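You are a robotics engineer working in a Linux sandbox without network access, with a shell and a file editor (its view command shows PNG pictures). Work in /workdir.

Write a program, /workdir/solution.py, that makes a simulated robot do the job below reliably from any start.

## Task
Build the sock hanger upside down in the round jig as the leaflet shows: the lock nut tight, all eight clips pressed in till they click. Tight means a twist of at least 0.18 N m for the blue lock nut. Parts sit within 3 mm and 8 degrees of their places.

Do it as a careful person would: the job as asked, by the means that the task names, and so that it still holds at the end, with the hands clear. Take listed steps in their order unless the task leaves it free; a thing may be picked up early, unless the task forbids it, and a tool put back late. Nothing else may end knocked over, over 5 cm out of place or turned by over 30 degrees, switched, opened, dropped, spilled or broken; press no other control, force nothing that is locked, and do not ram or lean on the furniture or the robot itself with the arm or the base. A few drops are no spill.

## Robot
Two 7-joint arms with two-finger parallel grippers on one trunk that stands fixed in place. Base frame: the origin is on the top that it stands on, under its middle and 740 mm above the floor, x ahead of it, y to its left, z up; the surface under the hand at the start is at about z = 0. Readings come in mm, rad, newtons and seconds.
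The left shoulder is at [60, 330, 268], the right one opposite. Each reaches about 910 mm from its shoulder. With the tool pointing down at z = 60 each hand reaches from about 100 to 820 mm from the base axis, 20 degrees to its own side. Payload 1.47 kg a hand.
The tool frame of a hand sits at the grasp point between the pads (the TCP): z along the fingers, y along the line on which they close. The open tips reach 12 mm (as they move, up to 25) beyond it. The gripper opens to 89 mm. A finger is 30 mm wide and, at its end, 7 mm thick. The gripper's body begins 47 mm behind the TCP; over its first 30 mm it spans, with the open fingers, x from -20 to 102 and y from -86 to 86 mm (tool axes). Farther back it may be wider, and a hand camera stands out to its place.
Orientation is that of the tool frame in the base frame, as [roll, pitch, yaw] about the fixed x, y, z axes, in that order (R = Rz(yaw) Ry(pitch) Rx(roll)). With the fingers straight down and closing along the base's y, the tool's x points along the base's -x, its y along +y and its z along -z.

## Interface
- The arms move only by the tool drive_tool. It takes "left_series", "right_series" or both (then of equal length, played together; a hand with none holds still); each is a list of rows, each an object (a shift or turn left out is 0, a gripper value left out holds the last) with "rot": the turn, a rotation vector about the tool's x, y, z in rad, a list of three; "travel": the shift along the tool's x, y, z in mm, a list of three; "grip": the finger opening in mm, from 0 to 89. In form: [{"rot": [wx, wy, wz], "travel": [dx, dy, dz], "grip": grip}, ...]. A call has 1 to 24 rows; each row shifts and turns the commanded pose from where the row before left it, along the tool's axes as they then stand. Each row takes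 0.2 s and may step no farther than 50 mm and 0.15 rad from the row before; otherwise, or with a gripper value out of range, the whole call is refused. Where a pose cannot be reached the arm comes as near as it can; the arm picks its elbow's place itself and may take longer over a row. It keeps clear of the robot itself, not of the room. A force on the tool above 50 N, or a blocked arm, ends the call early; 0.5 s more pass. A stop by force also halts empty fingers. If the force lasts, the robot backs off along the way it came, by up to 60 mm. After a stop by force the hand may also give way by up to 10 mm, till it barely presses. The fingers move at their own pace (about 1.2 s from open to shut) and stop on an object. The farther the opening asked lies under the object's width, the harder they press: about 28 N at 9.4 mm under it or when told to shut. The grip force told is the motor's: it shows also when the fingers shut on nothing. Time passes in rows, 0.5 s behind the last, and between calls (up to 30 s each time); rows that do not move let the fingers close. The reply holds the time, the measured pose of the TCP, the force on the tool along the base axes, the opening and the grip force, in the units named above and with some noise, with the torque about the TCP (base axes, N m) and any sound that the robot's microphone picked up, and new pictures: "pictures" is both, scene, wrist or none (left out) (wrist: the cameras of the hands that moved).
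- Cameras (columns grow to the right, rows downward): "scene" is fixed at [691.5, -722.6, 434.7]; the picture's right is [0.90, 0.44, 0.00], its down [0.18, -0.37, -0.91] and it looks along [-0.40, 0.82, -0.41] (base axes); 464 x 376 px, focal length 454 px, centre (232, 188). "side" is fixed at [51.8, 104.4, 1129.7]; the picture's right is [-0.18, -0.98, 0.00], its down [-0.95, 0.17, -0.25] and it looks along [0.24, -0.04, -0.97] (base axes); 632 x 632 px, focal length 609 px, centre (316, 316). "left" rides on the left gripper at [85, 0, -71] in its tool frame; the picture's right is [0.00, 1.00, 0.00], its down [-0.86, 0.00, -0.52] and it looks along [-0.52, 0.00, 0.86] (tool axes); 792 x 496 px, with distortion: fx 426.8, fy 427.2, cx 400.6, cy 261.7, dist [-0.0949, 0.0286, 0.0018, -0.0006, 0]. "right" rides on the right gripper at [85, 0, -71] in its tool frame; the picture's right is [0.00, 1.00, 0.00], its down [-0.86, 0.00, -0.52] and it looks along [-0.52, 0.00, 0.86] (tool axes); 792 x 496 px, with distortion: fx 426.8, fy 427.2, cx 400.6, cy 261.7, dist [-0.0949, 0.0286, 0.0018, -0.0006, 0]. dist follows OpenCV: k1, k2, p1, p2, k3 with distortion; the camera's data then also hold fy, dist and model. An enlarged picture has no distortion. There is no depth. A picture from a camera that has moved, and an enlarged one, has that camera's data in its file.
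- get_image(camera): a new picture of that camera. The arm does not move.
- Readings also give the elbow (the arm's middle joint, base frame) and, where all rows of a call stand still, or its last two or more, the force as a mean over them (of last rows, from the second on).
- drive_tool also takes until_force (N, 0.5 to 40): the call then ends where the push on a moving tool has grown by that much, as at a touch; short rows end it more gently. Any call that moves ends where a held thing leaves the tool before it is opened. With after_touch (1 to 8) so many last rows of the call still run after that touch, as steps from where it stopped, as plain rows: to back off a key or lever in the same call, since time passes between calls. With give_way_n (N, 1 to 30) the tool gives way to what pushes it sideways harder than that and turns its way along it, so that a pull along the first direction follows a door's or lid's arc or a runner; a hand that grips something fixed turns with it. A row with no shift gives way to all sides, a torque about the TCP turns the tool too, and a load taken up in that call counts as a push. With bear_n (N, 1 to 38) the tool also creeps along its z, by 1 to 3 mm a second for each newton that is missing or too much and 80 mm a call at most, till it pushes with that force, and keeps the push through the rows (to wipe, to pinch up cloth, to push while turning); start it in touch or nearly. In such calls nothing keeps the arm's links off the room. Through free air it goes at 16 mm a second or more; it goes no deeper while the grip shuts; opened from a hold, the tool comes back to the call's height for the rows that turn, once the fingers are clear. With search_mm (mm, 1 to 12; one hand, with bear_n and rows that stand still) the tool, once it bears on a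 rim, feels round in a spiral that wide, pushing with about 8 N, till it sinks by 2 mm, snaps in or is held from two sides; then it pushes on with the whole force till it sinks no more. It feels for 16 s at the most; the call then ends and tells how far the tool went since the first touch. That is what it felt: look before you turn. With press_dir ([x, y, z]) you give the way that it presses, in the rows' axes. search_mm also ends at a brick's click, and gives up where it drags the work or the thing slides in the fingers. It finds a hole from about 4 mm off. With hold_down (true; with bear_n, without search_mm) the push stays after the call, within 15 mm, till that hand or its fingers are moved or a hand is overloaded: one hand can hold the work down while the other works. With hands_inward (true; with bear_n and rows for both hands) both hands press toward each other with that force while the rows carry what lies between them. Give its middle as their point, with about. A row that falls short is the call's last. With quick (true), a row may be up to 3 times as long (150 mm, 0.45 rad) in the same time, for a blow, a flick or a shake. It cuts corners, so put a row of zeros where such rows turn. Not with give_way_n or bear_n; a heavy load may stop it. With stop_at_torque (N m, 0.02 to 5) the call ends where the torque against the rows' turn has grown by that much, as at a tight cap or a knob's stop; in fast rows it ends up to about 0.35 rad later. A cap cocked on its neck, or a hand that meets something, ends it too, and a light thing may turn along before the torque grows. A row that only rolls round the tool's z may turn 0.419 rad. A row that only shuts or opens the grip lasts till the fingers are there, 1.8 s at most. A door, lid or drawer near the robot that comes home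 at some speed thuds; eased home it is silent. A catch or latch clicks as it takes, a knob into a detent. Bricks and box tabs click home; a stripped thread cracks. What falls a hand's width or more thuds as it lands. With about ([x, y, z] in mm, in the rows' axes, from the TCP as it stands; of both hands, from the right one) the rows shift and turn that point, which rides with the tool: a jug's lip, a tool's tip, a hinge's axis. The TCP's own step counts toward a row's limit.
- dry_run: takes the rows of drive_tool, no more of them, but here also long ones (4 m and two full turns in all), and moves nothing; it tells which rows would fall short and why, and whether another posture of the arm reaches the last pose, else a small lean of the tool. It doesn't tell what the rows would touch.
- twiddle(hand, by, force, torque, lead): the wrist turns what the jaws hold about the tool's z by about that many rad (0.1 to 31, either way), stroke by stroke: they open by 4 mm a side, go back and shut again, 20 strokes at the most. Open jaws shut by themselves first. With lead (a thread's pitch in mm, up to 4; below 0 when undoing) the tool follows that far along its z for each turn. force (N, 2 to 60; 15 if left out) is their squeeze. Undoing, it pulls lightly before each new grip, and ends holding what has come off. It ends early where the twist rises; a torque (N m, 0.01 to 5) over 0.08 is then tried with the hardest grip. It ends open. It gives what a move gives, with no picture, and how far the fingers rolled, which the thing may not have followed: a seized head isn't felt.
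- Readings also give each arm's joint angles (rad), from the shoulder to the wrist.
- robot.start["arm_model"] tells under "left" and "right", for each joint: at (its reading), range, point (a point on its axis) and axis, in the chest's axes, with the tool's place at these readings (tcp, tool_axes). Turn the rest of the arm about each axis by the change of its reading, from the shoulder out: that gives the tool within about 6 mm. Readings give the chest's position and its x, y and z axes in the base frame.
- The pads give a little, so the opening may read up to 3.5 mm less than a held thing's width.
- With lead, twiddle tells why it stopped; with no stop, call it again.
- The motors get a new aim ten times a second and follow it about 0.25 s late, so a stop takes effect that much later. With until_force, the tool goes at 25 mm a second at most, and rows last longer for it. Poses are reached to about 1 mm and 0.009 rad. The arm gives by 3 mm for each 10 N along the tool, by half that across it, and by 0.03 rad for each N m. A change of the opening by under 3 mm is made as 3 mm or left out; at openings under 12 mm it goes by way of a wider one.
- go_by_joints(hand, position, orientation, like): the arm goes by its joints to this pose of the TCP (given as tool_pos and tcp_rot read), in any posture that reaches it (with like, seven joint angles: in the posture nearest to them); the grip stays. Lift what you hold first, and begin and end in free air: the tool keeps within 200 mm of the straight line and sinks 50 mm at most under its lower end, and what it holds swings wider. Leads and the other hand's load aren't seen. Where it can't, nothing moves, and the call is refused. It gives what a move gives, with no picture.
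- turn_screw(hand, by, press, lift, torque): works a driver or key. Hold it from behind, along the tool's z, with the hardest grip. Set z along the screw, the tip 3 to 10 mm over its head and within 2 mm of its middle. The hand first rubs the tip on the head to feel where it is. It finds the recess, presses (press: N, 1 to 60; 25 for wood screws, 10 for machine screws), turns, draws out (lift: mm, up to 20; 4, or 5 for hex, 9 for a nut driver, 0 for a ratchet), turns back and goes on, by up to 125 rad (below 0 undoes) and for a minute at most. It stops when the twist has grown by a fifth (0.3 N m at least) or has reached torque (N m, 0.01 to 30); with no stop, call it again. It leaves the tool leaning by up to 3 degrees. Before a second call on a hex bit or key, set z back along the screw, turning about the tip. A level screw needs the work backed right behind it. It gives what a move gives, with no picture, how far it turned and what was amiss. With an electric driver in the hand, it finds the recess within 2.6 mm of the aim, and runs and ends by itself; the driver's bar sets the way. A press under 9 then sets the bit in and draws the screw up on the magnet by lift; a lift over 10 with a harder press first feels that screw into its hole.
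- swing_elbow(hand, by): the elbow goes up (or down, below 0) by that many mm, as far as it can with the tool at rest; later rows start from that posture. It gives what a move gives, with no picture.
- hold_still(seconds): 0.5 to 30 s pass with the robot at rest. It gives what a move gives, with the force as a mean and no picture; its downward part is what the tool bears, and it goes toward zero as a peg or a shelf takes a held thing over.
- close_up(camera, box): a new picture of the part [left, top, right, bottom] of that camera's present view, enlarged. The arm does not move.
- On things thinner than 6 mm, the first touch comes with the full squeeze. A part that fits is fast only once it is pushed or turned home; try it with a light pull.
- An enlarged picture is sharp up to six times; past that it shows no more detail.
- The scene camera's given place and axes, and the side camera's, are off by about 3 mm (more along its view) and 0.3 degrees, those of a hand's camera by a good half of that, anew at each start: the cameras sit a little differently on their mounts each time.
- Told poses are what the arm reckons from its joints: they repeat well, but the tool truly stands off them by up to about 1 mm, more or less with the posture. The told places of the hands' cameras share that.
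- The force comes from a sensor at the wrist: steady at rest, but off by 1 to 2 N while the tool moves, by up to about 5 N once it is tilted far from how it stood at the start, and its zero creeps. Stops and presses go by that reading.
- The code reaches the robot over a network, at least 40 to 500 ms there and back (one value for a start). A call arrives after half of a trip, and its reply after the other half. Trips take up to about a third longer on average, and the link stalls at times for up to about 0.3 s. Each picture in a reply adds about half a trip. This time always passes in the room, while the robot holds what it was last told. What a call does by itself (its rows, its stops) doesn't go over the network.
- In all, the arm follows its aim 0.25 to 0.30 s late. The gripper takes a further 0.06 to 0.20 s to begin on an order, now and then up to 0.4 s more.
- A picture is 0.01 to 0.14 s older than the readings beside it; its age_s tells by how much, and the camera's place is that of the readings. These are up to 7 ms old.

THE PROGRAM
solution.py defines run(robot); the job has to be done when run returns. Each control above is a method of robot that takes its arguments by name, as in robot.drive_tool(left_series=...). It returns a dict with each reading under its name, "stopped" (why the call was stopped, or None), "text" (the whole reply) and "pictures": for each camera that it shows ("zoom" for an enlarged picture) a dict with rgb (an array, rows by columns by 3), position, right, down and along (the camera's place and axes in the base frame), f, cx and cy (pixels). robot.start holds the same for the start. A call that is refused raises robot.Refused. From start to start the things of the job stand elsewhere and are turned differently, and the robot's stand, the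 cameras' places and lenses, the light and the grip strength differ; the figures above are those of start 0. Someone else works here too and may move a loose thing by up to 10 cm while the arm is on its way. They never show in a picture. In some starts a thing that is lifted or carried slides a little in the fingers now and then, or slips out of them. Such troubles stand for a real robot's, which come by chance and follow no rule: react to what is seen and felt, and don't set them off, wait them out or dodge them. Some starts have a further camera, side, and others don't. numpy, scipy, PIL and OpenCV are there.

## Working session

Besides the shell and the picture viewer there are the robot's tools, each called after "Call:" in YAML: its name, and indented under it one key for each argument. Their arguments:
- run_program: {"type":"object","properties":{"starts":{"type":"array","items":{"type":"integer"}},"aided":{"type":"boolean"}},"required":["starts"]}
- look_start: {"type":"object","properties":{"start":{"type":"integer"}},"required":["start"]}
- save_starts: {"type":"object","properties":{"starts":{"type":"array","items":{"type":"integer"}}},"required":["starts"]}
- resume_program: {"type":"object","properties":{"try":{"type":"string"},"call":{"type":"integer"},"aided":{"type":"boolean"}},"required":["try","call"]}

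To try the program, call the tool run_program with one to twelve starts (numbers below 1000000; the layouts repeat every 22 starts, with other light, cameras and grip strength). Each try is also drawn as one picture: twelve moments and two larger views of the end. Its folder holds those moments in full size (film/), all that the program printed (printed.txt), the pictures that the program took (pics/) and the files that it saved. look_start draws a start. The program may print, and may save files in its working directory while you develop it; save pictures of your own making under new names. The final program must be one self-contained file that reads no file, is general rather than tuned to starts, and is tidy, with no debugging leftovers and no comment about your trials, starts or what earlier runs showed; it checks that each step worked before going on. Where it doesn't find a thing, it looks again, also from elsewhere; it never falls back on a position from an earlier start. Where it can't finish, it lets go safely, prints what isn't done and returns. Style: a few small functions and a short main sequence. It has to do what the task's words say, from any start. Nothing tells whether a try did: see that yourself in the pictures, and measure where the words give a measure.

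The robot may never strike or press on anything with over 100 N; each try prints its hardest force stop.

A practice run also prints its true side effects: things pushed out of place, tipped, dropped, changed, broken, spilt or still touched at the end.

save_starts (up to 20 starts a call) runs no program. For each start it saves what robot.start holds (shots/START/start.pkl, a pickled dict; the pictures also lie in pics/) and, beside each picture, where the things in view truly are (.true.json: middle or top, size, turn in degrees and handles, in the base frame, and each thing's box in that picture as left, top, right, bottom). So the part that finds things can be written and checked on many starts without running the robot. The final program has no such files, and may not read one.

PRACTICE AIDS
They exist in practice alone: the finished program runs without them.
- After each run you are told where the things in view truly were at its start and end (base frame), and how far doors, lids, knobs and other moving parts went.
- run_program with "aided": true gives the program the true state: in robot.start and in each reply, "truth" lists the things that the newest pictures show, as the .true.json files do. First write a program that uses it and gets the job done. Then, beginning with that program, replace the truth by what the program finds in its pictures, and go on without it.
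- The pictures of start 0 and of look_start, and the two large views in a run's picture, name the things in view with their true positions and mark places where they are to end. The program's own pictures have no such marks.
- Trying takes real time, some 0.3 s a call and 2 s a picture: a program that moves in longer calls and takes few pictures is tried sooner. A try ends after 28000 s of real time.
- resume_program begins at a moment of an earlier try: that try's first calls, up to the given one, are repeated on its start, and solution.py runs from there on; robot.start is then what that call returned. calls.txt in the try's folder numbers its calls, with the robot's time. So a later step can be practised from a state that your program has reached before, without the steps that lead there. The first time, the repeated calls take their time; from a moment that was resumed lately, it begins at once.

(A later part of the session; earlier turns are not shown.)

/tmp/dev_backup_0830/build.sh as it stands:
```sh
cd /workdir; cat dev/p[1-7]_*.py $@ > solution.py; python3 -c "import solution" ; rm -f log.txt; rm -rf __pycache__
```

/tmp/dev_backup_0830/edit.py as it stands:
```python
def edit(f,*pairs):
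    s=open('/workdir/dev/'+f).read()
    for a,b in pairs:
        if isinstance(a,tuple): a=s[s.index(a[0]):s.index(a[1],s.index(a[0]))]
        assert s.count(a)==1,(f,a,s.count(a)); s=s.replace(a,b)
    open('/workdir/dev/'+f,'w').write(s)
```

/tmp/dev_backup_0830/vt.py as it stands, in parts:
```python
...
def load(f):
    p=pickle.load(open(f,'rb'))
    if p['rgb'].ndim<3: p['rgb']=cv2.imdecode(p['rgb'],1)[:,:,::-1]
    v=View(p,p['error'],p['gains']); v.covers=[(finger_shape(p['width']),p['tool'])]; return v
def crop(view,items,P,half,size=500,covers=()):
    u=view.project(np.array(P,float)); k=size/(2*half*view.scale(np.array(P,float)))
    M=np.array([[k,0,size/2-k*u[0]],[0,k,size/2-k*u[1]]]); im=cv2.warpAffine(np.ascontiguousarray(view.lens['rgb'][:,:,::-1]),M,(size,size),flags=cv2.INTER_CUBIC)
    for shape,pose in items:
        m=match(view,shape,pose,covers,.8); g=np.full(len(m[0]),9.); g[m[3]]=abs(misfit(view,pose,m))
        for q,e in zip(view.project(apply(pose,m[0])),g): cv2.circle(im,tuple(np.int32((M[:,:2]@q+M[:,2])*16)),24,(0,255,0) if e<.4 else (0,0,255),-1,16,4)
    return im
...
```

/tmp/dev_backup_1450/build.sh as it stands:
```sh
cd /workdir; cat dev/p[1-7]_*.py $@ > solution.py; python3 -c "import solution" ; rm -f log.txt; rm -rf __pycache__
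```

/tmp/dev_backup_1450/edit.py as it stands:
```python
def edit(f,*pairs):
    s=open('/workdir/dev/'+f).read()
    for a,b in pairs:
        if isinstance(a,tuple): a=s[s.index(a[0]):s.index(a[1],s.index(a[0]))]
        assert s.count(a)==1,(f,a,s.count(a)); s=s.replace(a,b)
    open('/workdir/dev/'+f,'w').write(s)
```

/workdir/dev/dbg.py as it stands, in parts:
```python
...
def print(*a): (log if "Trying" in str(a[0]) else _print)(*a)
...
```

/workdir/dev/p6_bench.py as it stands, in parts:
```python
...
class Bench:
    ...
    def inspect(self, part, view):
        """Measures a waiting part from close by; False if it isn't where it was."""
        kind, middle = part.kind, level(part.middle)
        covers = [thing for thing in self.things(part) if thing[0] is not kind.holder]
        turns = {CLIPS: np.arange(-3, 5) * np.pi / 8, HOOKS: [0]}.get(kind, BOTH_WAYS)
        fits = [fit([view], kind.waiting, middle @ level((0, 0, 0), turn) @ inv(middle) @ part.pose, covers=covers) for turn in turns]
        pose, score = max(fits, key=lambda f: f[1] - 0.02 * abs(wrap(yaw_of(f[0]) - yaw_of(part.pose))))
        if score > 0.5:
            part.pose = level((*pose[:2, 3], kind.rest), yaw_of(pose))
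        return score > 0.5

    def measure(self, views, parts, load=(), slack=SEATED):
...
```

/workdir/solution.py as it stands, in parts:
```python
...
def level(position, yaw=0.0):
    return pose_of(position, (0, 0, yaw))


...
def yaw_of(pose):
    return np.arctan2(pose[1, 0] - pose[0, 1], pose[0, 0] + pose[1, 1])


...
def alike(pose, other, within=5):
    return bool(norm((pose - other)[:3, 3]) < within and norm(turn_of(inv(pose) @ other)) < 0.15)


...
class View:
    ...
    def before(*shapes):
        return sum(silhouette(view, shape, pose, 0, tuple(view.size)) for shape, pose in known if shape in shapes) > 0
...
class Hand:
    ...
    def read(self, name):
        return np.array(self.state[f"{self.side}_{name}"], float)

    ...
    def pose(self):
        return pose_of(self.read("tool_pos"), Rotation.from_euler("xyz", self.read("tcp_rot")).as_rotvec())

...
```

```bash
cd /workdir; sed -n '470,520p' runs/065_start92/calls.txt | awk '{printf "%s %s %s | ",$1,$2,$4}'; python - <<'E'
from PIL import Image
ims=[Image.open(f'/workdir/runs/065_start92/pics/{n}_right.png').crop((200,60,600,460)) for n in (548,568,592,606)]
o=Image.new('RGB',(1600,400))
for i,m in enumerate(ims): o.paste(m,(i*400,0))
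o.save('/tmp/v92.png')
E
```

```text
470 918.6 drive_tool | 471 920.4 drive_tool | 472 922.2 drive_tool | 473 923.4 drive_tool | 474 925.0 drive_tool | 475 927.6 drive_tool | 476 928.8 drive_tool | 477 929.6 drive_tool | 478 931.3 drive_tool | 479 931.3 dry_run | 480 931.4 dry_run | 481 932.6 drive_tool | 482 936.8 drive_tool | 483 938.0 drive_tool | 484 938.8 drive_tool | 485 940.5 drive_tool | 486 941.7 drive_tool | 487 943.7 drive_tool | 488 945.1 drive_tool | 489 946.5 drive_tool | 490 947.9 drive_tool | 491 952.1 drive_tool | 492 953.1 drive_tool | 493 954.0 drive_tool | 494 955.2 drive_tool | 495 956.0 drive_tool | 496 956.8 drive_tool | 497 958.8 drive_tool | 498 960.6 drive_tool | 499 962.4 drive_tool | 500 964.2 drive_tool | 501 966.0 drive_tool | 502 967.8 drive_tool | 503 969.6 drive_tool | 504 971.5 drive_tool | 505 973.3 drive_tool | 506 974.3 drive_tool | 507 976.9 drive_tool | 508 978.1 drive_tool | 509 979.7 drive_tool | 510 979.8 dry_run | 511 983.6 drive_tool | 512 984.4 drive_tool | 513 984.5 dry_run | 514 987.1 drive_tool | 515 987.9 drive_tool | 516 988.0 dry_run | 517 990.6 drive_tool | 518 991.4 drive_tool | 519 991.5 dry_run | 520 994.2 drive_tool | 
```

View /tmp/v92.png

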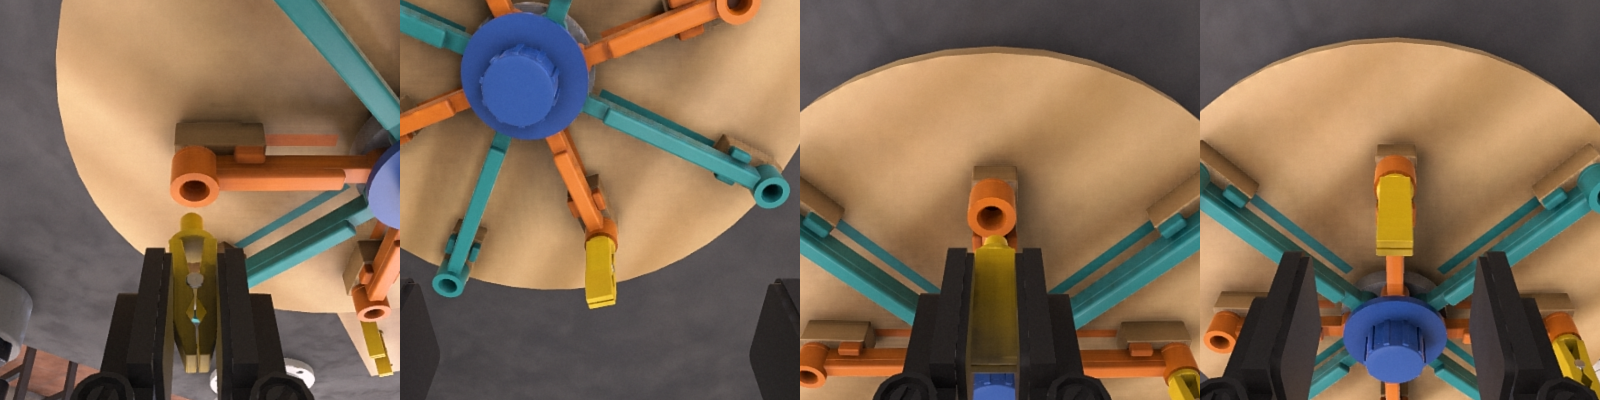

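```bash
cd /workdir; cp solution.py /tmp/solution_065.py; python - <<'E'
exec(open('/workdir/dev/edit.py').read())
edit('p6_bench.py',('''        """Measures a waiting part from close by; False if it isn't where it was."""
''','''        """Measures a waiting part from close by; False if it isn't where it was.

        Glare blurs its outline, so a fainter match will do where it confirms the pose that was seen before.
        """
'''),
('''        if score > 0.5:
            part.pose = level((*pose[:2, 3], kind.rest), yaw_of(pose))
        return score > 0.5
''','''        there = score > (0.36 if alike(pose, part.pose, 3) else 0.5)
        if there:
            part.pose = level((*pose[:2, 3], kind.rest), yaw_of(pose))
        return there
'''))
E
sh dev/build.sh; diff /tmp/solution_065.py solution.py; python -c "import solution"
```

```text
1130c1130,1133
<         """Measures a waiting part from close by; False if it isn't where it was."""
---
>         """Measures a waiting part from close by; False if it isn't where it was.
> 
>         Glare blurs its outline, so a fainter match will do where it confirms the pose that was seen before.
>         """
1136c1139,1140
<         if score > 0.5:
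---
>         there = score > (0.36 if alike(pose, part.pose, 3) else 0.5)
>         if there:
1138c1142
<         return score > 0.5
---
>         return there
```

Call:
run_program:
  starts: [90,94,95,96,97,98]
  aided: false

```text
start 90: the program ran to its end; ended at 1430 s after 702 calls; force stops 0; side effects: none; picture: runs/066_start90/film.png
truly, at the start (base frame, mm): white hanger hook middle [440.0, -180.0, 50.0], turned -126.0 degrees; grey pinned hub middle [431.0, -286.0, 9.0], turned -91.0 degrees; long teal arm middle [205.0, 314.0, 8.0], turned -129.0 degrees; short orange arm middle [164.0, 453.0, 8.0], turned -95.0 degrees; long teal arm middle [188.0, 161.0, 8.0], turned -63.0 degrees; short orange arm middle [293.0, 470.0, 8.0], turned -86.0 degrees; long teal arm middle [290.0, 295.0, 8.0], turned -97.0 degrees; short orange arm middle [447.0, 445.0, 8.0], turned -95.0 degrees; long teal arm middle [377.0, 239.0, 8.0], turned -85.0 degrees; short orange arm middle [494.0, 386.0, 8.0], turned -106.0 degrees; yellow swivel clip middle [262.0, -173.0, 31.0], turned -95.0 degrees; yellow swivel clip middle [257.0, -219.0, 31.0], turned -95.0 degrees; yellow swivel clip middle [253.0, -265.0, 31.0], turned -95.0 degrees; yellow swivel clip middle [249.0, -310.0, 31.0], turned -95.0 degrees; yellow swivel clip middle [311.0, -177.0, 31.0], turned -95.0 degrees; yellow swivel clip middle [307.0, -223.0, 31.0], turned -95.0 degrees
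truly, at the end (base frame, mm): white hanger hook middle [365.0, 50.0, 50.0], turned -91.0 degrees; grey pinned hub middle [365.0, 51.0, 71.0], turned 88.0 degrees; long teal arm middle [365.0, 127.0, 80.0], turned 91.0 degrees; short orange arm middle [405.0, 91.0, 80.0], turned 46.0 degrees; long teal arm middle [364.0, -25.0, 80.0], turned -90.0 degrees; short orange arm middle [325.0, 91.0, 80.0], turned 137.0 degrees; long teal arm middle [290.0, 51.0, 80.0], turned -179.0 degrees; short orange arm middle [325.0, 11.0, 80.0], turned -134.0 degrees; long teal arm middle [440.0, 51.0, 80.0], turned 0.0 degrees; short orange arm middle [405.0, 10.0, 80.0], turned -44.0 degrees; yellow swivel clip middle [365.0, -77.0, 102.0], turned -92.0 degrees; yellow swivel clip middle [301.0, -14.0, 102.0], turned -136.0 degrees; yellow swivel clip middle [300.0, 115.0, 102.0], turned -43.0 degrees; yellow swivel clip middle [430.0, 116.0, 102.0], turned -134.0 degrees; yellow swivel clip middle [493.0, 51.0, 102.0], turned -179.0 degrees; yellow swivel clip middle [237.0, 50.0, 102.0], turned 0.0 degrees
The lock nut took a twist of 0.34 N m.
The lock nut is seen 0.3 mm from its place, the clips 1.6 mm at most.
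The sock hanger is built.

start 94: the program ran to its end; ended at 1590 s after 815 calls; force stops 0; side effects: none; picture: runs/066_start94/film.png
truly, at the start (base frame, mm): white hanger hook middle [502.0, -73.0, 50.0], turned -106.0 degrees; grey pinned hub middle [531.0, -201.0, 9.0], turned -84.0 degrees; long teal arm middle [179.0, 193.0, 8.0], turned -73.0 degrees; short orange arm middle [150.0, 429.0, 8.0], turned -86.0 degrees; long teal arm middle [267.0, 288.0, 8.0], turned -103.0 degrees; short orange arm middle [190.0, 426.0, 8.0], turned -91.0 degrees; long teal arm middle [438.0, 220.0, 8.0], turned -76.0 degrees; short orange arm middle [275.0, 450.0, 8.0], turned -73.0 degrees; long teal arm middle [349.0, 296.0, 8.0], turned -62.0 degrees; short orange arm middle [446.0, 430.0, 8.0], turned -104.0 degrees; yellow swivel clip middle [303.0, -172.0, 31.0], turned -122.0 degrees; yellow swivel clip middle [278.0, -211.0, 31.0], turned -122.0 degrees; yellow swivel clip middle [254.0, -250.0, 31.0], turned -122.0 degrees; yellow swivel clip middle [229.0, -289.0, 31.0], turned -122.0 degrees; yellow swivel clip middle [345.0, -199.0, 31.0], turned -122.0 degrees; yellow swivel clip middle [320.0, -238.0, 31.0], turned -122.0 degrees
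truly, at the end (base frame, mm): white hanger hook middle [365.0, 49.0, 50.0], turned -91.0 degrees; grey pinned hub middle [365.0, 50.0, 71.0], turned -92.0 degrees; long teal arm middle [365.0, -26.0, 80.0], turned -89.0 degrees; short orange arm middle [325.0, 91.0, 80.0], turned 135.0 degrees; long teal arm middle [366.0, 126.0, 80.0], turned 91.0 degrees; short orange arm middle [324.0, 9.0, 80.0], turned -135.0 degrees; long teal arm middle [441.0, 50.0, 80.0], turned 1.0 degrees; short orange arm middle [405.0, 90.0, 80.0], turned 46.0 degrees; long teal arm middle [290.0, 50.0, 80.0], turned 180.0 degrees; short orange arm middle [406.0, 9.0, 80.0], turned -43.0 degrees; yellow swivel clip middle [237.0, 51.0, 102.0], turned 180.0 degrees; yellow swivel clip middle [365.0, -79.0, 102.0], turned -91.0 degrees; yellow swivel clip middle [299.0, -15.0, 102.0], turned -136.0 degrees; yellow swivel clip middle [301.0, 115.0, 102.0], turned -45.0 degrees; yellow swivel clip middle [493.0, 51.0, 102.0], turned 180.0 degrees; yellow swivel clip middle [365.0, 178.0, 102.0], turned -91.0 degrees
Trying again: the orange arm slipped out of the fingers.
The lock nut took a twist of 0.39 N m.
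Trying again: the clip stands in its socket but has not clicked.
The lock nut is seen 0.5 mm from its place, the clips 1.7 mm at most.
The sock hanger is built.

start 95: the program ran to its end; ended at 1244 s after 699 calls; force stops 0; side effects: none; picture: runs/066_start95/film.png
truly, at the start (base frame, mm): white hanger hook middle [448.0, -253.0, 50.0], turned -113.0 degrees; grey pinned hub middle [466.0, -421.0, 9.0], turned -85.0 degrees; long teal arm middle [193.0, 134.0, 8.0], turned -103.0 degrees; short orange arm middle [238.0, 360.0, 8.0], turned -85.0 degrees; long teal arm middle [280.0, 195.0, 8.0], turned -73.0 degrees; short orange arm middle [275.0, 385.0, 8.0], turned -91.0 degrees; long teal arm middle [336.0, 218.0, 8.0], turned -85.0 degrees; short orange arm middle [460.0, 320.0, 8.0], turned -93.0 degrees; long teal arm middle [384.0, 213.0, 8.0], turned -93.0 degrees; short orange arm middle [316.0, 369.0, 8.0], turned -87.0 degrees; yellow swivel clip middle [196.0, -202.0, 31.0], turned -87.0 degrees; yellow swivel clip middle [199.0, -248.0, 31.0], turned -87.0 degrees; yellow swivel clip middle [201.0, -294.0, 31.0], turned -87.0 degrees; yellow swivel clip middle [203.0, -340.0, 31.0], turned -87.0 degrees; yellow swivel clip middle [246.0, -199.0, 31.0], turned -87.0 degrees; yellow swivel clip middle [249.0, -245.0, 31.0], turned -87.0 degrees
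truly, at the end (base frame, mm): white hanger hook middle [365.0, -50.0, 50.0], turned -89.0 degrees; grey pinned hub middle [364.0, -51.0, 71.0], turned -90.0 degrees; long teal arm middle [289.0, -50.0, 80.0], turned 179.0 degrees; short orange arm middle [323.0, -91.0, 80.0], turned -135.0 degrees; long teal arm middle [440.0, -50.0, 80.0], turned 1.0 degrees; short orange arm middle [405.0, -10.0, 80.0], turned 46.0 degrees; long teal arm middle [365.0, 25.0, 80.0], turned 90.0 degrees; short orange arm middle [406.0, -90.0, 80.0], turned -44.0 degrees; long teal arm middle [365.0, -126.0, 80.0], turned -89.0 degrees; short orange arm middle [325.0, -9.0, 80.0], turned 134.0 degrees; yellow swivel clip middle [431.0, -114.0, 102.0], turned 136.0 degrees; yellow swivel clip middle [301.0, 16.0, 102.0], turned -46.0 degrees; yellow swivel clip middle [429.0, 15.0, 102.0], turned -133.0 degrees; yellow swivel clip middle [299.0, -115.0, 102.0], turned 46.0 degrees; yellow swivel clip middle [365.0, -179.0, 102.0], turned 90.0 degrees; yellow swivel clip middle [365.0, 77.0, 102.0], turned -91.0 degrees
The lock nut took a twist of 0.36 N m.
The lock nut is seen 0.7 mm from its place, the clips 2.1 mm at most.
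The sock hanger is built.

start 96: the program ran to its end; ended at 1494 s after 719 calls; force stops 0; side effects: none; picture: runs/066_start96/film.png
truly, at the start (base frame, mm): white hanger hook middle [423.0, -188.0, 50.0], turned -102.0 degrees; grey pinned hub middle [363.0, -325.0, 9.0], turned -84.0 degrees; long teal arm middle [181.0, 278.0, 8.0], turned -58.0 degrees; short orange arm middle [191.0, 432.0, 8.0], turned -69.0 degrees; long teal arm middle [261.0, 255.0, 8.0], turned -92.0 degrees; short orange arm middle [243.0, 444.0, 8.0], turned -95.0 degrees; long teal arm middle [314.0, 274.0, 8.0], turned -98.0 degrees; short orange arm middle [323.0, 455.0, 8.0], turned -104.0 degrees; long teal arm middle [370.0, 243.0, 8.0], turned -88.0 degrees; short orange arm middle [489.0, 388.0, 8.0], turned -72.0 degrees; yellow swivel clip middle [211.0, -101.0, 31.0], turned -99.0 degrees; yellow swivel clip middle [204.0, -147.0, 31.0], turned -99.0 degrees; yellow swivel clip middle [197.0, -192.0, 31.0], turned -99.0 degrees; yellow swivel clip middle [190.0, -238.0, 31.0], turned -99.0 degrees; yellow swivel clip middle [261.0, -109.0, 31.0], turned -99.0 degrees; yellow swivel clip middle [254.0, -154.0, 31.0], turned -99.0 degrees
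truly, at the end (base frame, mm): white hanger hook middle [365.0, 50.0, 50.0], turned -90.0 degrees; grey pinned hub middle [365.0, 50.0, 71.0], turned -1.0 degrees; long teal arm middle [289.0, 51.0, 80.0], turned -180.0 degrees; short orange arm middle [325.0, 91.0, 80.0], turned 135.0 degrees; long teal arm middle [365.0, 126.0, 80.0], turned 90.0 degrees; short orange arm middle [324.0, 9.0, 80.0], turned -135.0 degrees; long teal arm middle [365.0, -25.0, 80.0], turned -90.0 degrees; short orange arm middle [405.0, 91.0, 80.0], turned 46.0 degrees; long teal arm middle [440.0, 50.0, 80.0], turned 0.0 degrees; short orange arm middle [406.0, 10.0, 80.0], turned -44.0 degrees; yellow swivel clip middle [365.0, -78.0, 102.0], turned -90.0 degrees; yellow swivel clip middle [237.0, 51.0, 102.0], turned 0.0 degrees; yellow swivel clip middle [300.0, -15.0, 102.0], turned -135.0 degrees; yellow swivel clip middle [300.0, 115.0, 102.0], turned -45.0 degrees; yellow swivel clip middle [493.0, 51.0, 102.0], turned 179.0 degrees; yellow swivel clip middle [365.0, 179.0, 102.0], turned -90.0 degrees
Trying again: the fingers did not get the orange arm.
Trying again: the orange arm was not where it had been.
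The lock nut took a twist of 0.33 N m.
The lock nut is seen 0.3 mm from its place, the clips 1.5 mm at most.
The sock hanger is built.

start 97: the program ran to its end; ended at 1534 s after 719 calls; force stops 0; side effects: none; picture: runs/066_start97/film.png
truly, at the start (base frame, mm): white hanger hook middle [567.0, -81.0, 50.0], turned -71.0 degrees; grey pinned hub middle [463.0, -218.0, 9.0], turned -118.0 degrees; long teal arm middle [175.0, 352.0, 8.0], turned -88.0 degrees; short orange arm middle [118.0, 497.0, 8.0], turned -127.0 degrees; long teal arm middle [253.0, 364.0, 8.0], turned -89.0 degrees; short orange arm middle [425.0, 433.0, 8.0], turned -87.0 degrees; long teal arm middle [320.0, 331.0, 8.0], turned -85.0 degrees; short orange arm middle [227.0, 510.0, 8.0], turned -114.0 degrees; long teal arm middle [380.0, 375.0, 8.0], turned -99.0 degrees; short orange arm middle [448.0, 545.0, 8.0], turned -81.0 degrees; yellow swivel clip middle [280.0, -51.0, 31.0], turned -116.0 degrees; yellow swivel clip middle [260.0, -93.0, 31.0], turned -116.0 degrees; yellow swivel clip middle [240.0, -134.0, 31.0], turned -116.0 degrees; yellow swivel clip middle [220.0, -176.0, 31.0], turned -116.0 degrees; yellow swivel clip middle [325.0, -73.0, 31.0], turned -116.0 degrees; yellow swivel clip middle [305.0, -115.0, 31.0], turned -116.0 degrees
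truly, at the end (base frame, mm): white hanger hook middle [365.0, 149.0, 50.0], turned -92.0 degrees; grey pinned hub middle [365.0, 149.0, 71.0], turned -92.0 degrees; long teal arm middle [440.0, 149.0, 80.0], turned 1.0 degrees; short orange arm middle [405.0, 190.0, 80.0], turned 45.0 degrees; long teal arm middle [365.0, 225.0, 80.0], turned 90.0 degrees; short orange arm middle [405.0, 109.0, 80.0], turned -43.0 degrees; long teal arm middle [289.0, 150.0, 80.0], turned -180.0 degrees; short orange arm middle [324.0, 109.0, 80.0], turned -133.0 degrees; long teal arm middle [364.0, 74.0, 80.0], turned -89.0 degrees; short orange arm middle [324.0, 191.0, 80.0], turned 135.0 degrees; yellow swivel clip middle [366.0, 21.0, 102.0], turned -91.0 degrees; yellow swivel clip middle [365.0, 278.0, 102.0], turned -91.0 degrees; yellow swivel clip middle [430.0, 86.0, 102.0], turned 135.0 degrees; yellow swivel clip middle [429.0, 214.0, 102.0], turned -135.0 degrees; yellow swivel clip middle [492.0, 150.0, 102.0], turned 178.0 degrees; yellow swivel clip middle [236.0, 150.0, 102.0], turned 0.0 degrees
Trying again: the teal arm could not go straight to a seat.
The lock nut took a twist of 0.33 N m.
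The lock nut is seen 0.5 mm from its place, the clips 2.1 mm at most.
The sock hanger is built.

start 98: the program ran to its end; ended at 1289 s after 713 calls; force stops 0; side effects: none; picture: runs/066_start98/film.png
truly, at the start (base frame, mm): white hanger hook middle [457.0, -137.0, 50.0], turned -98.0 degrees; grey pinned hub middle [361.0, -213.0, 9.0], turned -101.0 degrees; long teal arm middle [159.0, 175.0, 8.0], turned -66.0 degrees; short orange arm middle [178.0, 467.0, 8.0], turned -76.0 degrees; long teal arm middle [290.0, 276.0, 8.0], turned -88.0 degrees; short orange arm middle [248.0, 466.0, 8.0], turned -104.0 degrees; long teal arm middle [331.0, 318.0, 8.0], turned -87.0 degrees; short orange arm middle [339.0, 476.0, 8.0], turned -106.0 degrees; long teal arm middle [432.0, 319.0, 8.0], turned -82.0 degrees; short orange arm middle [474.0, 452.0, 8.0], turned -92.0 degrees; yellow swivel clip middle [180.0, -174.0, 31.0], turned -78.0 degrees; yellow swivel clip middle [189.0, -219.0, 31.0], turned -78.0 degrees; yellow swivel clip middle [199.0, -263.0, 31.0], turned -78.0 degrees; yellow swivel clip middle [209.0, -308.0, 31.0], turned -78.0 degrees; yellow swivel clip middle [228.0, -163.0, 31.0], turned -78.0 degrees; yellow swivel clip middle [238.0, -208.0, 31.0], turned -78.0 degrees
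truly, at the end (base frame, mm): white hanger hook middle [365.0, 50.0, 50.0], turned -92.0 degrees; grey pinned hub middle [365.0, 50.0, 71.0], turned -2.0 degrees; long teal arm middle [440.0, 50.0, 80.0], turned 1.0 degrees; short orange arm middle [405.0, 90.0, 80.0], turned 45.0 degrees; long teal arm middle [365.0, 126.0, 80.0], turned 90.0 degrees; short orange arm middle [324.0, 10.0, 80.0], turned -134.0 degrees; long teal arm middle [289.0, 51.0, 80.0], turned -180.0 degrees; short orange arm middle [324.0, 91.0, 80.0], turned 135.0 degrees; long teal arm middle [364.0, -25.0, 80.0], turned -89.0 degrees; short orange arm middle [405.0, 10.0, 80.0], turned -43.0 degrees; yellow swivel clip middle [430.0, -14.0, 102.0], turned -44.0 degrees; yellow swivel clip middle [300.0, 115.0, 102.0], turned -45.0 degrees; yellow swivel clip middle [300.0, -15.0, 102.0], turned 44.0 degrees; yellow swivel clip middle [430.0, 115.0, 102.0], turned -132.0 degrees; yellow swivel clip middle [365.0, -78.0, 102.0], turned -90.0 degrees; yellow swivel clip middle [237.0, 50.0, 102.0], turned 1.0 degrees
Trying again: the lock nut was not where it had been.
The lock nut took a twist of 0.34 N m.
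The lock nut is seen 0.5 mm from its place, the clips 0.9 mm at most.
The sock hanger is built.
```

Call:
run_program:
  starts: [99,100,101,102,103,104]
  aided: false

```text
start 99: the program ran to its end; ended at 1488 s after 720 calls; force stops 0; side effects: none; picture: runs/067_start99/film.png
truly, at the start (base frame, mm): white hanger hook middle [426.0, -162.0, 50.0], turned -104.0 degrees; grey pinned hub middle [540.0, -238.0, 9.0], turned -85.0 degrees; long teal arm middle [180.0, 246.0, 8.0], turned -121.0 degrees; short orange arm middle [211.0, 402.0, 8.0], turned -67.0 degrees; long teal arm middle [292.0, 260.0, 8.0], turned -99.0 degrees; short orange arm middle [305.0, 474.0, 8.0], turned -94.0 degrees; long teal arm middle [340.0, 314.0, 8.0], turned -94.0 degrees; short orange arm middle [352.0, 447.0, 8.0], turned -88.0 degrees; long teal arm middle [493.0, 189.0, 8.0], turned -98.0 degrees; short orange arm middle [409.0, 450.0, 8.0], turned -111.0 degrees; yellow swivel clip middle [157.0, -80.0, 31.0], turned -69.0 degrees; yellow swivel clip middle [174.0, -122.0, 31.0], turned -69.0 degrees; yellow swivel clip middle [190.0, -165.0, 31.0], turned -69.0 degrees; yellow swivel clip middle [207.0, -208.0, 31.0], turned -69.0 degrees; yellow swivel clip middle [204.0, -62.0, 31.0], turned -69.0 degrees; yellow swivel clip middle [220.0, -105.0, 31.0], turned -69.0 degrees
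truly, at the end (base frame, mm): white hanger hook middle [365.0, 49.0, 50.0], turned -91.0 degrees; grey pinned hub middle [364.0, 49.0, 71.0], turned -93.0 degrees; long teal arm middle [439.0, 49.0, 80.0], turned 1.0 degrees; short orange arm middle [405.0, 90.0, 80.0], turned 46.0 degrees; long teal arm middle [365.0, 125.0, 80.0], turned 91.0 degrees; short orange arm middle [324.0, 91.0, 80.0], turned 136.0 degrees; long teal arm middle [289.0, 50.0, 80.0], turned -179.0 degrees; short orange arm middle [324.0, 9.0, 80.0], turned -133.0 degrees; long teal arm middle [364.0, -26.0, 80.0], turned -88.0 degrees; short orange arm middle [405.0, 9.0, 80.0], turned -42.0 degrees; yellow swivel clip middle [300.0, -16.0, 102.0], turned -134.0 degrees; yellow swivel clip middle [366.0, -78.0, 102.0], turned -89.0 degrees; yellow swivel clip middle [236.0, 49.0, 102.0], turned 1.0 degrees; yellow swivel clip middle [364.0, 178.0, 102.0], turned -91.0 degrees; yellow swivel clip middle [492.0, 50.0, 102.0], turned 180.0 degrees; yellow swivel clip middle [430.0, -14.0, 102.0], turned 135.0 degrees
Trying again: the teal arm could not go straight to a seat.
The lock nut took a twist of 0.33 N m.
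The lock nut is seen 0.6 mm from its place, the clips 1.3 mm at most.
The sock hanger is built.

start 100: the program ran to its end; ended at 1530 s after 803 calls; force stops 0; side effects: none; picture: runs/067_start100/film.png
truly, at the start (base frame, mm): white hanger hook middle [497.0, -55.0, 50.0], turned -63.0 degrees; grey pinned hub middle [490.0, -204.0, 9.0], turned -83.0 degrees; long teal arm middle [218.0, 295.0, 8.0], turned -95.0 degrees; short orange arm middle [113.0, 462.0, 8.0], turned -105.0 degrees; long teal arm middle [287.0, 320.0, 8.0], turned -71.0 degrees; short orange arm middle [255.0, 512.0, 8.0], turned -74.0 degrees; long teal arm middle [348.0, 366.0, 8.0], turned -85.0 degrees; short orange arm middle [318.0, 517.0, 8.0], turned -85.0 degrees; long teal arm middle [405.0, 402.0, 8.0], turned -95.0 degrees; short orange arm middle [463.0, 499.0, 8.0], turned -97.0 degrees; yellow swivel clip middle [233.0, -127.0, 31.0], turned -60.0 degrees; yellow swivel clip middle [256.0, -167.0, 31.0], turned -60.0 degrees; yellow swivel clip middle [279.0, -207.0, 31.0], turned -60.0 degrees; yellow swivel clip middle [302.0, -247.0, 31.0], turned -60.0 degrees; yellow swivel clip middle [276.0, -102.0, 31.0], turned -60.0 degrees; yellow swivel clip middle [299.0, -142.0, 31.0], turned -60.0 degrees
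truly, at the end (base frame, mm): white hanger hook middle [365.0, 150.0, 50.0], turned -92.0 degrees; grey pinned hub middle [365.0, 150.0, 71.0], turned -3.0 degrees; long teal arm middle [441.0, 150.0, 80.0], turned 2.0 degrees; short orange arm middle [324.0, 110.0, 80.0], turned -135.0 degrees; long teal arm middle [366.0, 225.0, 80.0], turned 91.0 degrees; short orange arm middle [405.0, 190.0, 80.0], turned 47.0 degrees; long teal arm middle [290.0, 150.0, 80.0], turned 180.0 degrees; short orange arm middle [325.0, 191.0, 80.0], turned 136.0 degrees; long teal arm middle [364.0, 74.0, 80.0], turned -89.0 degrees; short orange arm middle [406.0, 109.0, 80.0], turned -43.0 degrees; yellow swivel clip middle [432.0, 85.0, 102.0], turned -46.0 degrees; yellow swivel clip middle [429.0, 216.0, 102.0], turned -134.0 degrees; yellow swivel clip middle [299.0, 85.0, 102.0], turned -135.0 degrees; yellow swivel clip middle [300.0, 215.0, 102.0], turned -46.0 degrees; yellow swivel clip middle [493.0, 151.0, 102.0], turned 180.0 degrees; yellow swivel clip middle [237.0, 151.0, 102.0], turned 0.0 degrees
Trying again: the hook slipped out of the fingers.
Trying again: the hook could not go straight to a seat.
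Trying again: the jig could not be measured.
Trying again: the teal arm could not go straight to a seat.
The lock nut took a twist of 0.37 N m.
The lock nut is seen 0.0 mm from its place, the clips 1.9 mm at most.
The sock hanger is built.

start 101: the program ran to its end; ended at 1346 s after 764 calls; force stops 0; side effects: none; picture: runs/067_start101/film.png
truly, at the start (base frame, mm): white hanger hook middle [438.0, -176.0, 50.0], turned -105.0 degrees; grey pinned hub middle [334.0, -188.0, 9.0], turned -73.0 degrees; long teal arm middle [158.0, 214.0, 8.0], turned -94.0 degrees; short orange arm middle [183.0, 362.0, 8.0], turned -123.0 degrees; long teal arm middle [266.0, 306.0, 8.0], turned -100.0 degrees; short orange arm middle [197.0, 460.0, 8.0], turned -126.0 degrees; long teal arm middle [313.0, 269.0, 8.0], turned -89.0 degrees; short orange arm middle [322.0, 404.0, 8.0], turned -73.0 degrees; long teal arm middle [358.0, 269.0, 8.0], turned -94.0 degrees; short orange arm middle [479.0, 388.0, 8.0], turned -55.0 degrees; yellow swivel clip middle [142.0, -70.0, 31.0], turned -85.0 degrees; yellow swivel clip middle [146.0, -116.0, 31.0], turned -85.0 degrees; yellow swivel clip middle [151.0, -161.0, 31.0], turned -85.0 degrees; yellow swivel clip middle [155.0, -207.0, 31.0], turned -85.0 degrees; yellow swivel clip middle [192.0, -65.0, 31.0], turned -85.0 degrees; yellow swivel clip middle [196.0, -111.0, 31.0], turned -85.0 degrees
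truly, at the end (base frame, mm): white hanger hook middle [365.0, 49.0, 50.0], turned -91.0 degrees; grey pinned hub middle [364.0, 50.0, 71.0], turned 178.0 degrees; long teal arm middle [439.0, 49.0, 80.0], turned 0.0 degrees; short orange arm middle [405.0, 90.0, 80.0], turned 46.0 degrees; long teal arm middle [289.0, 50.0, 80.0], turned -179.0 degrees; short orange arm middle [323.0, 9.0, 80.0], turned -133.0 degrees; long teal arm middle [365.0, 125.0, 80.0], turned 90.0 degrees; short orange arm middle [324.0, 90.0, 80.0], turned 135.0 degrees; long teal arm middle [364.0, -26.0, 80.0], turned -89.0 degrees; short orange arm middle [405.0, 10.0, 80.0], turned -43.0 degrees; yellow swivel clip middle [365.0, -78.0, 102.0], turned 90.0 degrees; yellow swivel clip middle [236.0, 50.0, 102.0], turned -178.0 degrees; yellow swivel clip middle [299.0, -16.0, 102.0], turned 47.0 degrees; yellow swivel clip middle [429.0, 114.0, 102.0], turned 44.0 degrees; yellow swivel clip middle [492.0, 50.0, 102.0], turned 178.0 degrees; yellow swivel clip middle [364.0, 178.0, 102.0], turned -90.0 degrees
Trying again: the teal arm could not go straight to a seat.
The lock nut took a twist of 0.35 N m.
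The lock nut is seen 0.6 mm from its place, the clips 2.1 mm at most.
The sock hanger is built.

start 102: the program ran to its end; ended at 1522 s after 798 calls; force stops 0; side effects: none; picture: runs/067_start102/film.png
truly, at the start (base frame, mm): white hanger hook middle [518.0, -84.0, 50.0], turned -100.0 degrees; grey pinned hub middle [356.0, -171.0, 9.0], turned -68.0 degrees; long teal arm middle [170.0, 321.0, 8.0], turned -111.0 degrees; short orange arm middle [136.0, 452.0, 8.0], turned -102.0 degrees; long teal arm middle [243.0, 414.0, 8.0], turned -101.0 degrees; short orange arm middle [248.0, 564.0, 8.0], turned -99.0 degrees; long teal arm middle [320.0, 339.0, 8.0], turned -105.0 degrees; short orange arm middle [442.0, 552.0, 8.0], turned -98.0 degrees; long teal arm middle [416.0, 331.0, 8.0], turned -71.0 degrees; short orange arm middle [372.0, 569.0, 8.0], turned -68.0 degrees; yellow swivel clip middle [170.0, -50.0, 31.0], turned -103.0 degrees; yellow swivel clip middle [160.0, -95.0, 31.0], turned -103.0 degrees; yellow swivel clip middle [150.0, -140.0, 31.0], turned -103.0 degrees; yellow swivel clip middle [140.0, -185.0, 31.0], turned -103.0 degrees; yellow swivel clip middle [219.0, -61.0, 31.0], turned -103.0 degrees; yellow swivel clip middle [209.0, -106.0, 31.0], turned -103.0 degrees
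truly, at the end (base frame, mm): white hanger hook middle [365.0, 150.0, 50.0], turned -92.0 degrees; grey pinned hub middle [365.0, 150.0, 71.0], turned -3.0 degrees; long teal arm middle [441.0, 150.0, 80.0], turned 1.0 degrees; short orange arm middle [324.0, 110.0, 80.0], turned -135.0 degrees; long teal arm middle [289.0, 151.0, 80.0], turned -180.0 degrees; short orange arm middle [405.0, 190.0, 80.0], turned 47.0 degrees; long teal arm middle [366.0, 226.0, 80.0], turned 91.0 degrees; short orange arm middle [406.0, 109.0, 80.0], turned -43.0 degrees; long teal arm middle [364.0, 74.0, 80.0], turned -89.0 degrees; short orange arm middle [325.0, 191.0, 80.0], turned 136.0 degrees; yellow swivel clip middle [365.0, 22.0, 102.0], turned -91.0 degrees; yellow swivel clip middle [365.0, 278.0, 102.0], turned -90.0 degrees; yellow swivel clip middle [429.0, 216.0, 102.0], turned -134.0 degrees; yellow swivel clip middle [299.0, 85.0, 102.0], turned -134.0 degrees; yellow swivel clip middle [493.0, 151.0, 102.0], turned -180.0 degrees; yellow swivel clip middle [237.0, 151.0, 102.0], turned 0.0 degrees
Trying again: the orange arm slipped out of the fingers.
Trying again: the fingers did not get the teal arm.
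Trying again: the teal arm was not where it had been.
Trying again: the teal arm could not go straight to a seat.
The lock nut took a twist of 0.43 N m.
The lock nut is seen 0.4 mm from its place, the clips 1.4 mm at most.
The sock hanger is built.

start 103: the program ran to its end; ended at 3321 s after 1634 calls; force stops 0; side effects: none; picture: runs/067_start103/film.png
truly, at the start (base frame, mm): white hanger hook middle [552.0, -341.0, 50.0], turned -91.0 degrees; grey pinned hub middle [458.0, -471.0, 9.0], turned -62.0 degrees; long teal arm middle [125.0, -10.0, 8.0], turned -95.0 degrees; short orange arm middle [114.0, 179.0, 8.0], turned -105.0 degrees; long teal arm middle [206.0, 17.0, 8.0], turned -113.0 degrees; short orange arm middle [299.0, 281.0, 8.0], turned -86.0 degrees; long teal arm middle [306.0, 66.0, 8.0], turned -71.0 degrees; short orange arm middle [245.0, 238.0, 8.0], turned -108.0 degrees; long teal arm middle [363.0, 53.0, 8.0], turned -94.0 degrees; short orange arm middle [422.0, 183.0, 8.0], turned -114.0 degrees; yellow swivel clip middle [202.0, -350.0, 31.0], turned -51.0 degrees; yellow swivel clip middle [231.0, -386.0, 31.0], turned -51.0 degrees; yellow swivel clip middle [260.0, -421.0, 31.0], turned -51.0 degrees; yellow swivel clip middle [290.0, -457.0, 31.0], turned -51.0 degrees; yellow swivel clip middle [241.0, -319.0, 31.0], turned -51.0 degrees; yellow swivel clip middle [270.0, -354.0, 31.0], turned -51.0 degrees
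truly, at the end (base frame, mm): white hanger hook middle [485.0, -58.0, 46.0], turned 74.0 degrees; grey pinned hub middle [492.0, -53.0, 65.0], turned 161.0 degrees; long teal arm middle [542.0, -7.0, 43.0], turned 30.0 degrees; short orange arm middle [498.0, -1.0, 58.0], turned 66.0 degrees; long teal arm middle [478.0, -120.0, 99.0], turned -103.0 degrees; short orange arm middle [470.0, -93.0, 95.0], turned -102.0 degrees; long teal arm middle [561.0, -81.0, 56.0], turned -27.0 degrees; short orange arm middle [544.0, -33.0, 49.0], turned 14.0 degrees; long teal arm middle [458.0, 7.0, 70.0], turned 109.0 degrees; short orange arm middle [526.0, -99.0, 75.0], turned -57.0 degrees; yellow swivel clip middle [450.0, -468.0, 7.0], turned -87.0 degrees; yellow swivel clip middle [615.0, -99.0, 66.0], turned 155.0 degrees; yellow swivel clip middle [471.0, -119.0, 126.0], turned -101.0 degrees; yellow swivel clip middle [289.0, -457.0, 31.0], turned -50.0 degrees; yellow swivel clip middle [449.0, 62.0, 83.0], turned 110.0 degrees; yellow swivel clip middle [583.0, -19.0, 55.0], turned -163.0 degrees
Trying again: the teal arm could not go straight to a seat.
Trying again: the teal arm could not go straight to a seat.
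Trying again: the orange arm slipped out of the fingers.
Trying again: the orange arm could not go straight to a seat.
Trying again: the orange arm could not go straight to a seat.
The lock nut took a twist of 0.39 N m.
Trying again: the clip does not go in.
Trying again: the right hand fell short.
Trying again: the clip stands in its socket but has not clicked.
Trying again: the clip slipped out of the fingers.
Trying again: the clip stands in its socket but has not clicked.
Trying again: the clip stands in its socket but has not clicked.
Trying again: the clip stands in its socket but has not clicked.
Trying again: the clip does not go in.
Trying again: the right hand fell short.
Trying again: the right hand fell short.
Trying again: the clip slipped out of the fingers.
Trying again: the clip stands in its socket but has not clicked.
Trying again: the clip stands in its socket but has not clicked.
Trying again: the clip does not go in.
Trying again: the clip does not go in.
Trying again: the clip does not go in.
Trying again: the clip does not go in.
Trying again: the clip does not go in.
Trying again: the clip does not go in.
Trying again: the clip does not go in.
Trying again: the clip slipped out of the fingers.
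Not done: the search for the clip takes too long; 4 x clip not fitted.

start 104: the program ran to its end; ended at 1411 s after 716 calls; force stops 0; side effects: none; picture: runs/067_start104/film.png
truly, at the start (base frame, mm): white hanger hook middle [479.0, -135.0, 50.0], turned -98.0 degrees; grey pinned hub middle [504.0, -315.0, 9.0], turned -100.0 degrees; long teal arm middle [164.0, 273.0, 8.0], turned -122.0 degrees; short orange arm middle [137.0, 415.0, 8.0], turned -101.0 degrees; long teal arm middle [242.0, 204.0, 8.0], turned -80.0 degrees; short orange arm middle [260.0, 348.0, 8.0], turned -80.0 degrees; long teal arm middle [315.0, 249.0, 8.0], turned -76.0 degrees; short orange arm middle [268.0, 468.0, 8.0], turned -118.0 degrees; long teal arm middle [385.0, 278.0, 8.0], turned -101.0 degrees; short orange arm middle [378.0, 423.0, 8.0], turned -125.0 degrees; yellow swivel clip middle [318.0, -178.0, 31.0], turned -94.0 degrees; yellow swivel clip middle [314.0, -224.0, 31.0], turned -94.0 degrees; yellow swivel clip middle [311.0, -269.0, 31.0], turned -94.0 degrees; yellow swivel clip middle [308.0, -315.0, 31.0], turned -94.0 degrees; yellow swivel clip middle [368.0, -181.0, 31.0], turned -94.0 degrees; yellow swivel clip middle [364.0, -227.0, 31.0], turned -94.0 degrees
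truly, at the end (base frame, mm): white hanger hook middle [365.0, 50.0, 50.0], turned -89.0 degrees; grey pinned hub middle [364.0, 50.0, 71.0], turned 91.0 degrees; long teal arm middle [439.0, 51.0, 80.0], turned 0.0 degrees; short orange arm middle [323.0, 9.0, 80.0], turned -135.0 degrees; long teal arm middle [364.0, 125.0, 80.0], turned 89.0 degrees; short orange arm middle [324.0, 91.0, 80.0], turned 134.0 degrees; long teal arm middle [288.0, 50.0, 80.0], turned 180.0 degrees; short orange arm middle [405.0, 90.0, 80.0], turned 45.0 degrees; long teal arm middle [365.0, -25.0, 80.0], turned -90.0 degrees; short orange arm middle [405.0, 10.0, 80.0], turned -45.0 degrees; yellow swivel clip middle [365.0, 178.0, 102.0], turned -90.0 degrees; yellow swivel clip middle [429.0, 114.0, 102.0], turned -136.0 degrees; yellow swivel clip middle [300.0, 116.0, 102.0], turned -45.0 degrees; yellow swivel clip middle [299.0, -16.0, 102.0], turned -134.0 degrees; yellow swivel clip middle [492.0, 50.0, 102.0], turned 0.0 degrees; yellow swivel clip middle [365.0, -78.0, 102.0], turned -89.0 degrees
Trying again: the hub was not where it had been.
Trying again: the fingers did not get the orange arm.
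Trying again: the teal arm could not go straight to a seat.
The lock nut took a twist of 0.36 N m.
The lock nut is seen 0.3 mm from its place, the clips 2.1 mm at most.
The sock hanger is built.
```

```bash
cd /workdir; cp solution.py /tmp/solution_067.py; ls runs/067_start103/film; python - <<'E'
import glob,json,numpy as np
fs=sorted(glob.glob('/workdir/runs/067_start103/pics/*_right.json'),key=lambda f:int(f.split('/')[-1].split('_')[0]))
for f in fs[14:70]:
    p=json.load(open(f)); a=np.array(p['along']); q=np.array(p['position'])
    print(f.split('/')[-1].split('_')[0],q.round().astype(int).tolist(),(q+a*(80-q[2])/a[2])[:2].round().astype(int).tolist(),end=' | ')
E
```

```text
00_0s.png
01_77s.png
02_161s.png
03_335s.png
04_643s.png
05_888s.png
06_1094s.png
07_1497s.png
08_2050s.png
09_2523s.png
10_2948s.png
11_3321s.png
077 [366, -63, 200] [366, -137] | 088 [364, -66, 200] [365, -138] | 655 [292, -451, 133] [241, -395] | 665 [364, -140, 180] [365, 4] | 672 [362, -141, 176] [364, 4] | 687 [365, -159, 199] [365, 11] | 694 [287, -494, 149] [253, -428] | 702 [306, -483, 149] [260, -424] | 712 [346, -152, 194] [223, -150] | 719 [345, -151, 198] [226, -150] | 734 [354, -149, 220] [217, -149] | 741 [324, -405, 149] [272, -352] | 751 [600, -150, 194] [477, -151] | 765 [612, -148, 217] [467, -150] | 772 [316, -448, 162] [286, -387] | 780 [334, -436, 163] [292, -384] | 789 [369, -146, 206] [296, -219] | 803 [373, -143, 228] [289, -227] | 810 [317, -509, 162] [281, -453] | 819 [498, -16, 206] [426, -89] | 826 [496, -18, 207] [425, -90] | 837 [497, -17, 206] [424, -90] | 859 [419, -348, 267] [436, -458] | 862 [567, -437, 267] [461, -473] | 865 [504, -599, 267] [450, -499] | 868 [334, -563, 267] [423, -493] | 903 [419, -347, 267] [436, -459] | 906 [567, -437, 268] [460, -473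] | 909 [503, -598, 268] [450, -498] | 912 [334, -563, 268] [424, -493] | 929 [241, -24, 216] [299, -83] | 948 [170, -53, 268] [280, -80] | 951 [310, 50, 268] [302, -63] | 954 [435, -72, 267] [322, -83] | 957 [336, -215, 267] [306, -105] | 974 [247, -186, 268] [179, -94] | 977 [285, -18, 269] [185, -68] | 980 [125, 50, 268] [159, -58] | 983 [32, -97, 268] [145, -82] | 998 [470, -45, 242] [437, -77] | 1018 [309, -27, 268] [410, -76] | 1021 [467, 44, 268] [435, -65] | 1024 [563, -100, 267] [451, -87] | 1027 [437, -220, 268] [431, -106] | 1042 [240, -23, 218] [301, -84] | 1061 [170, -53, 267] [280, -80] | 1064 [311, 49, 267] [302, -63] | 1067 [434, -73, 267] [322, -83] | 1070 [336, -214, 268] [307, -105] | 1087 [240, -24, 217] [299, -83] | 1106 [170, -52, 268] [280, -79] | 1109 [310, 49, 268] [302, -64] | 1112 [434, -73, 267] [321, -83] | 1115 [335, -215, 268] [306, -106] | 1136 [361, -146, 217] [303, -84] | 1143 [348, -132, 231] [311, -95] | 
```

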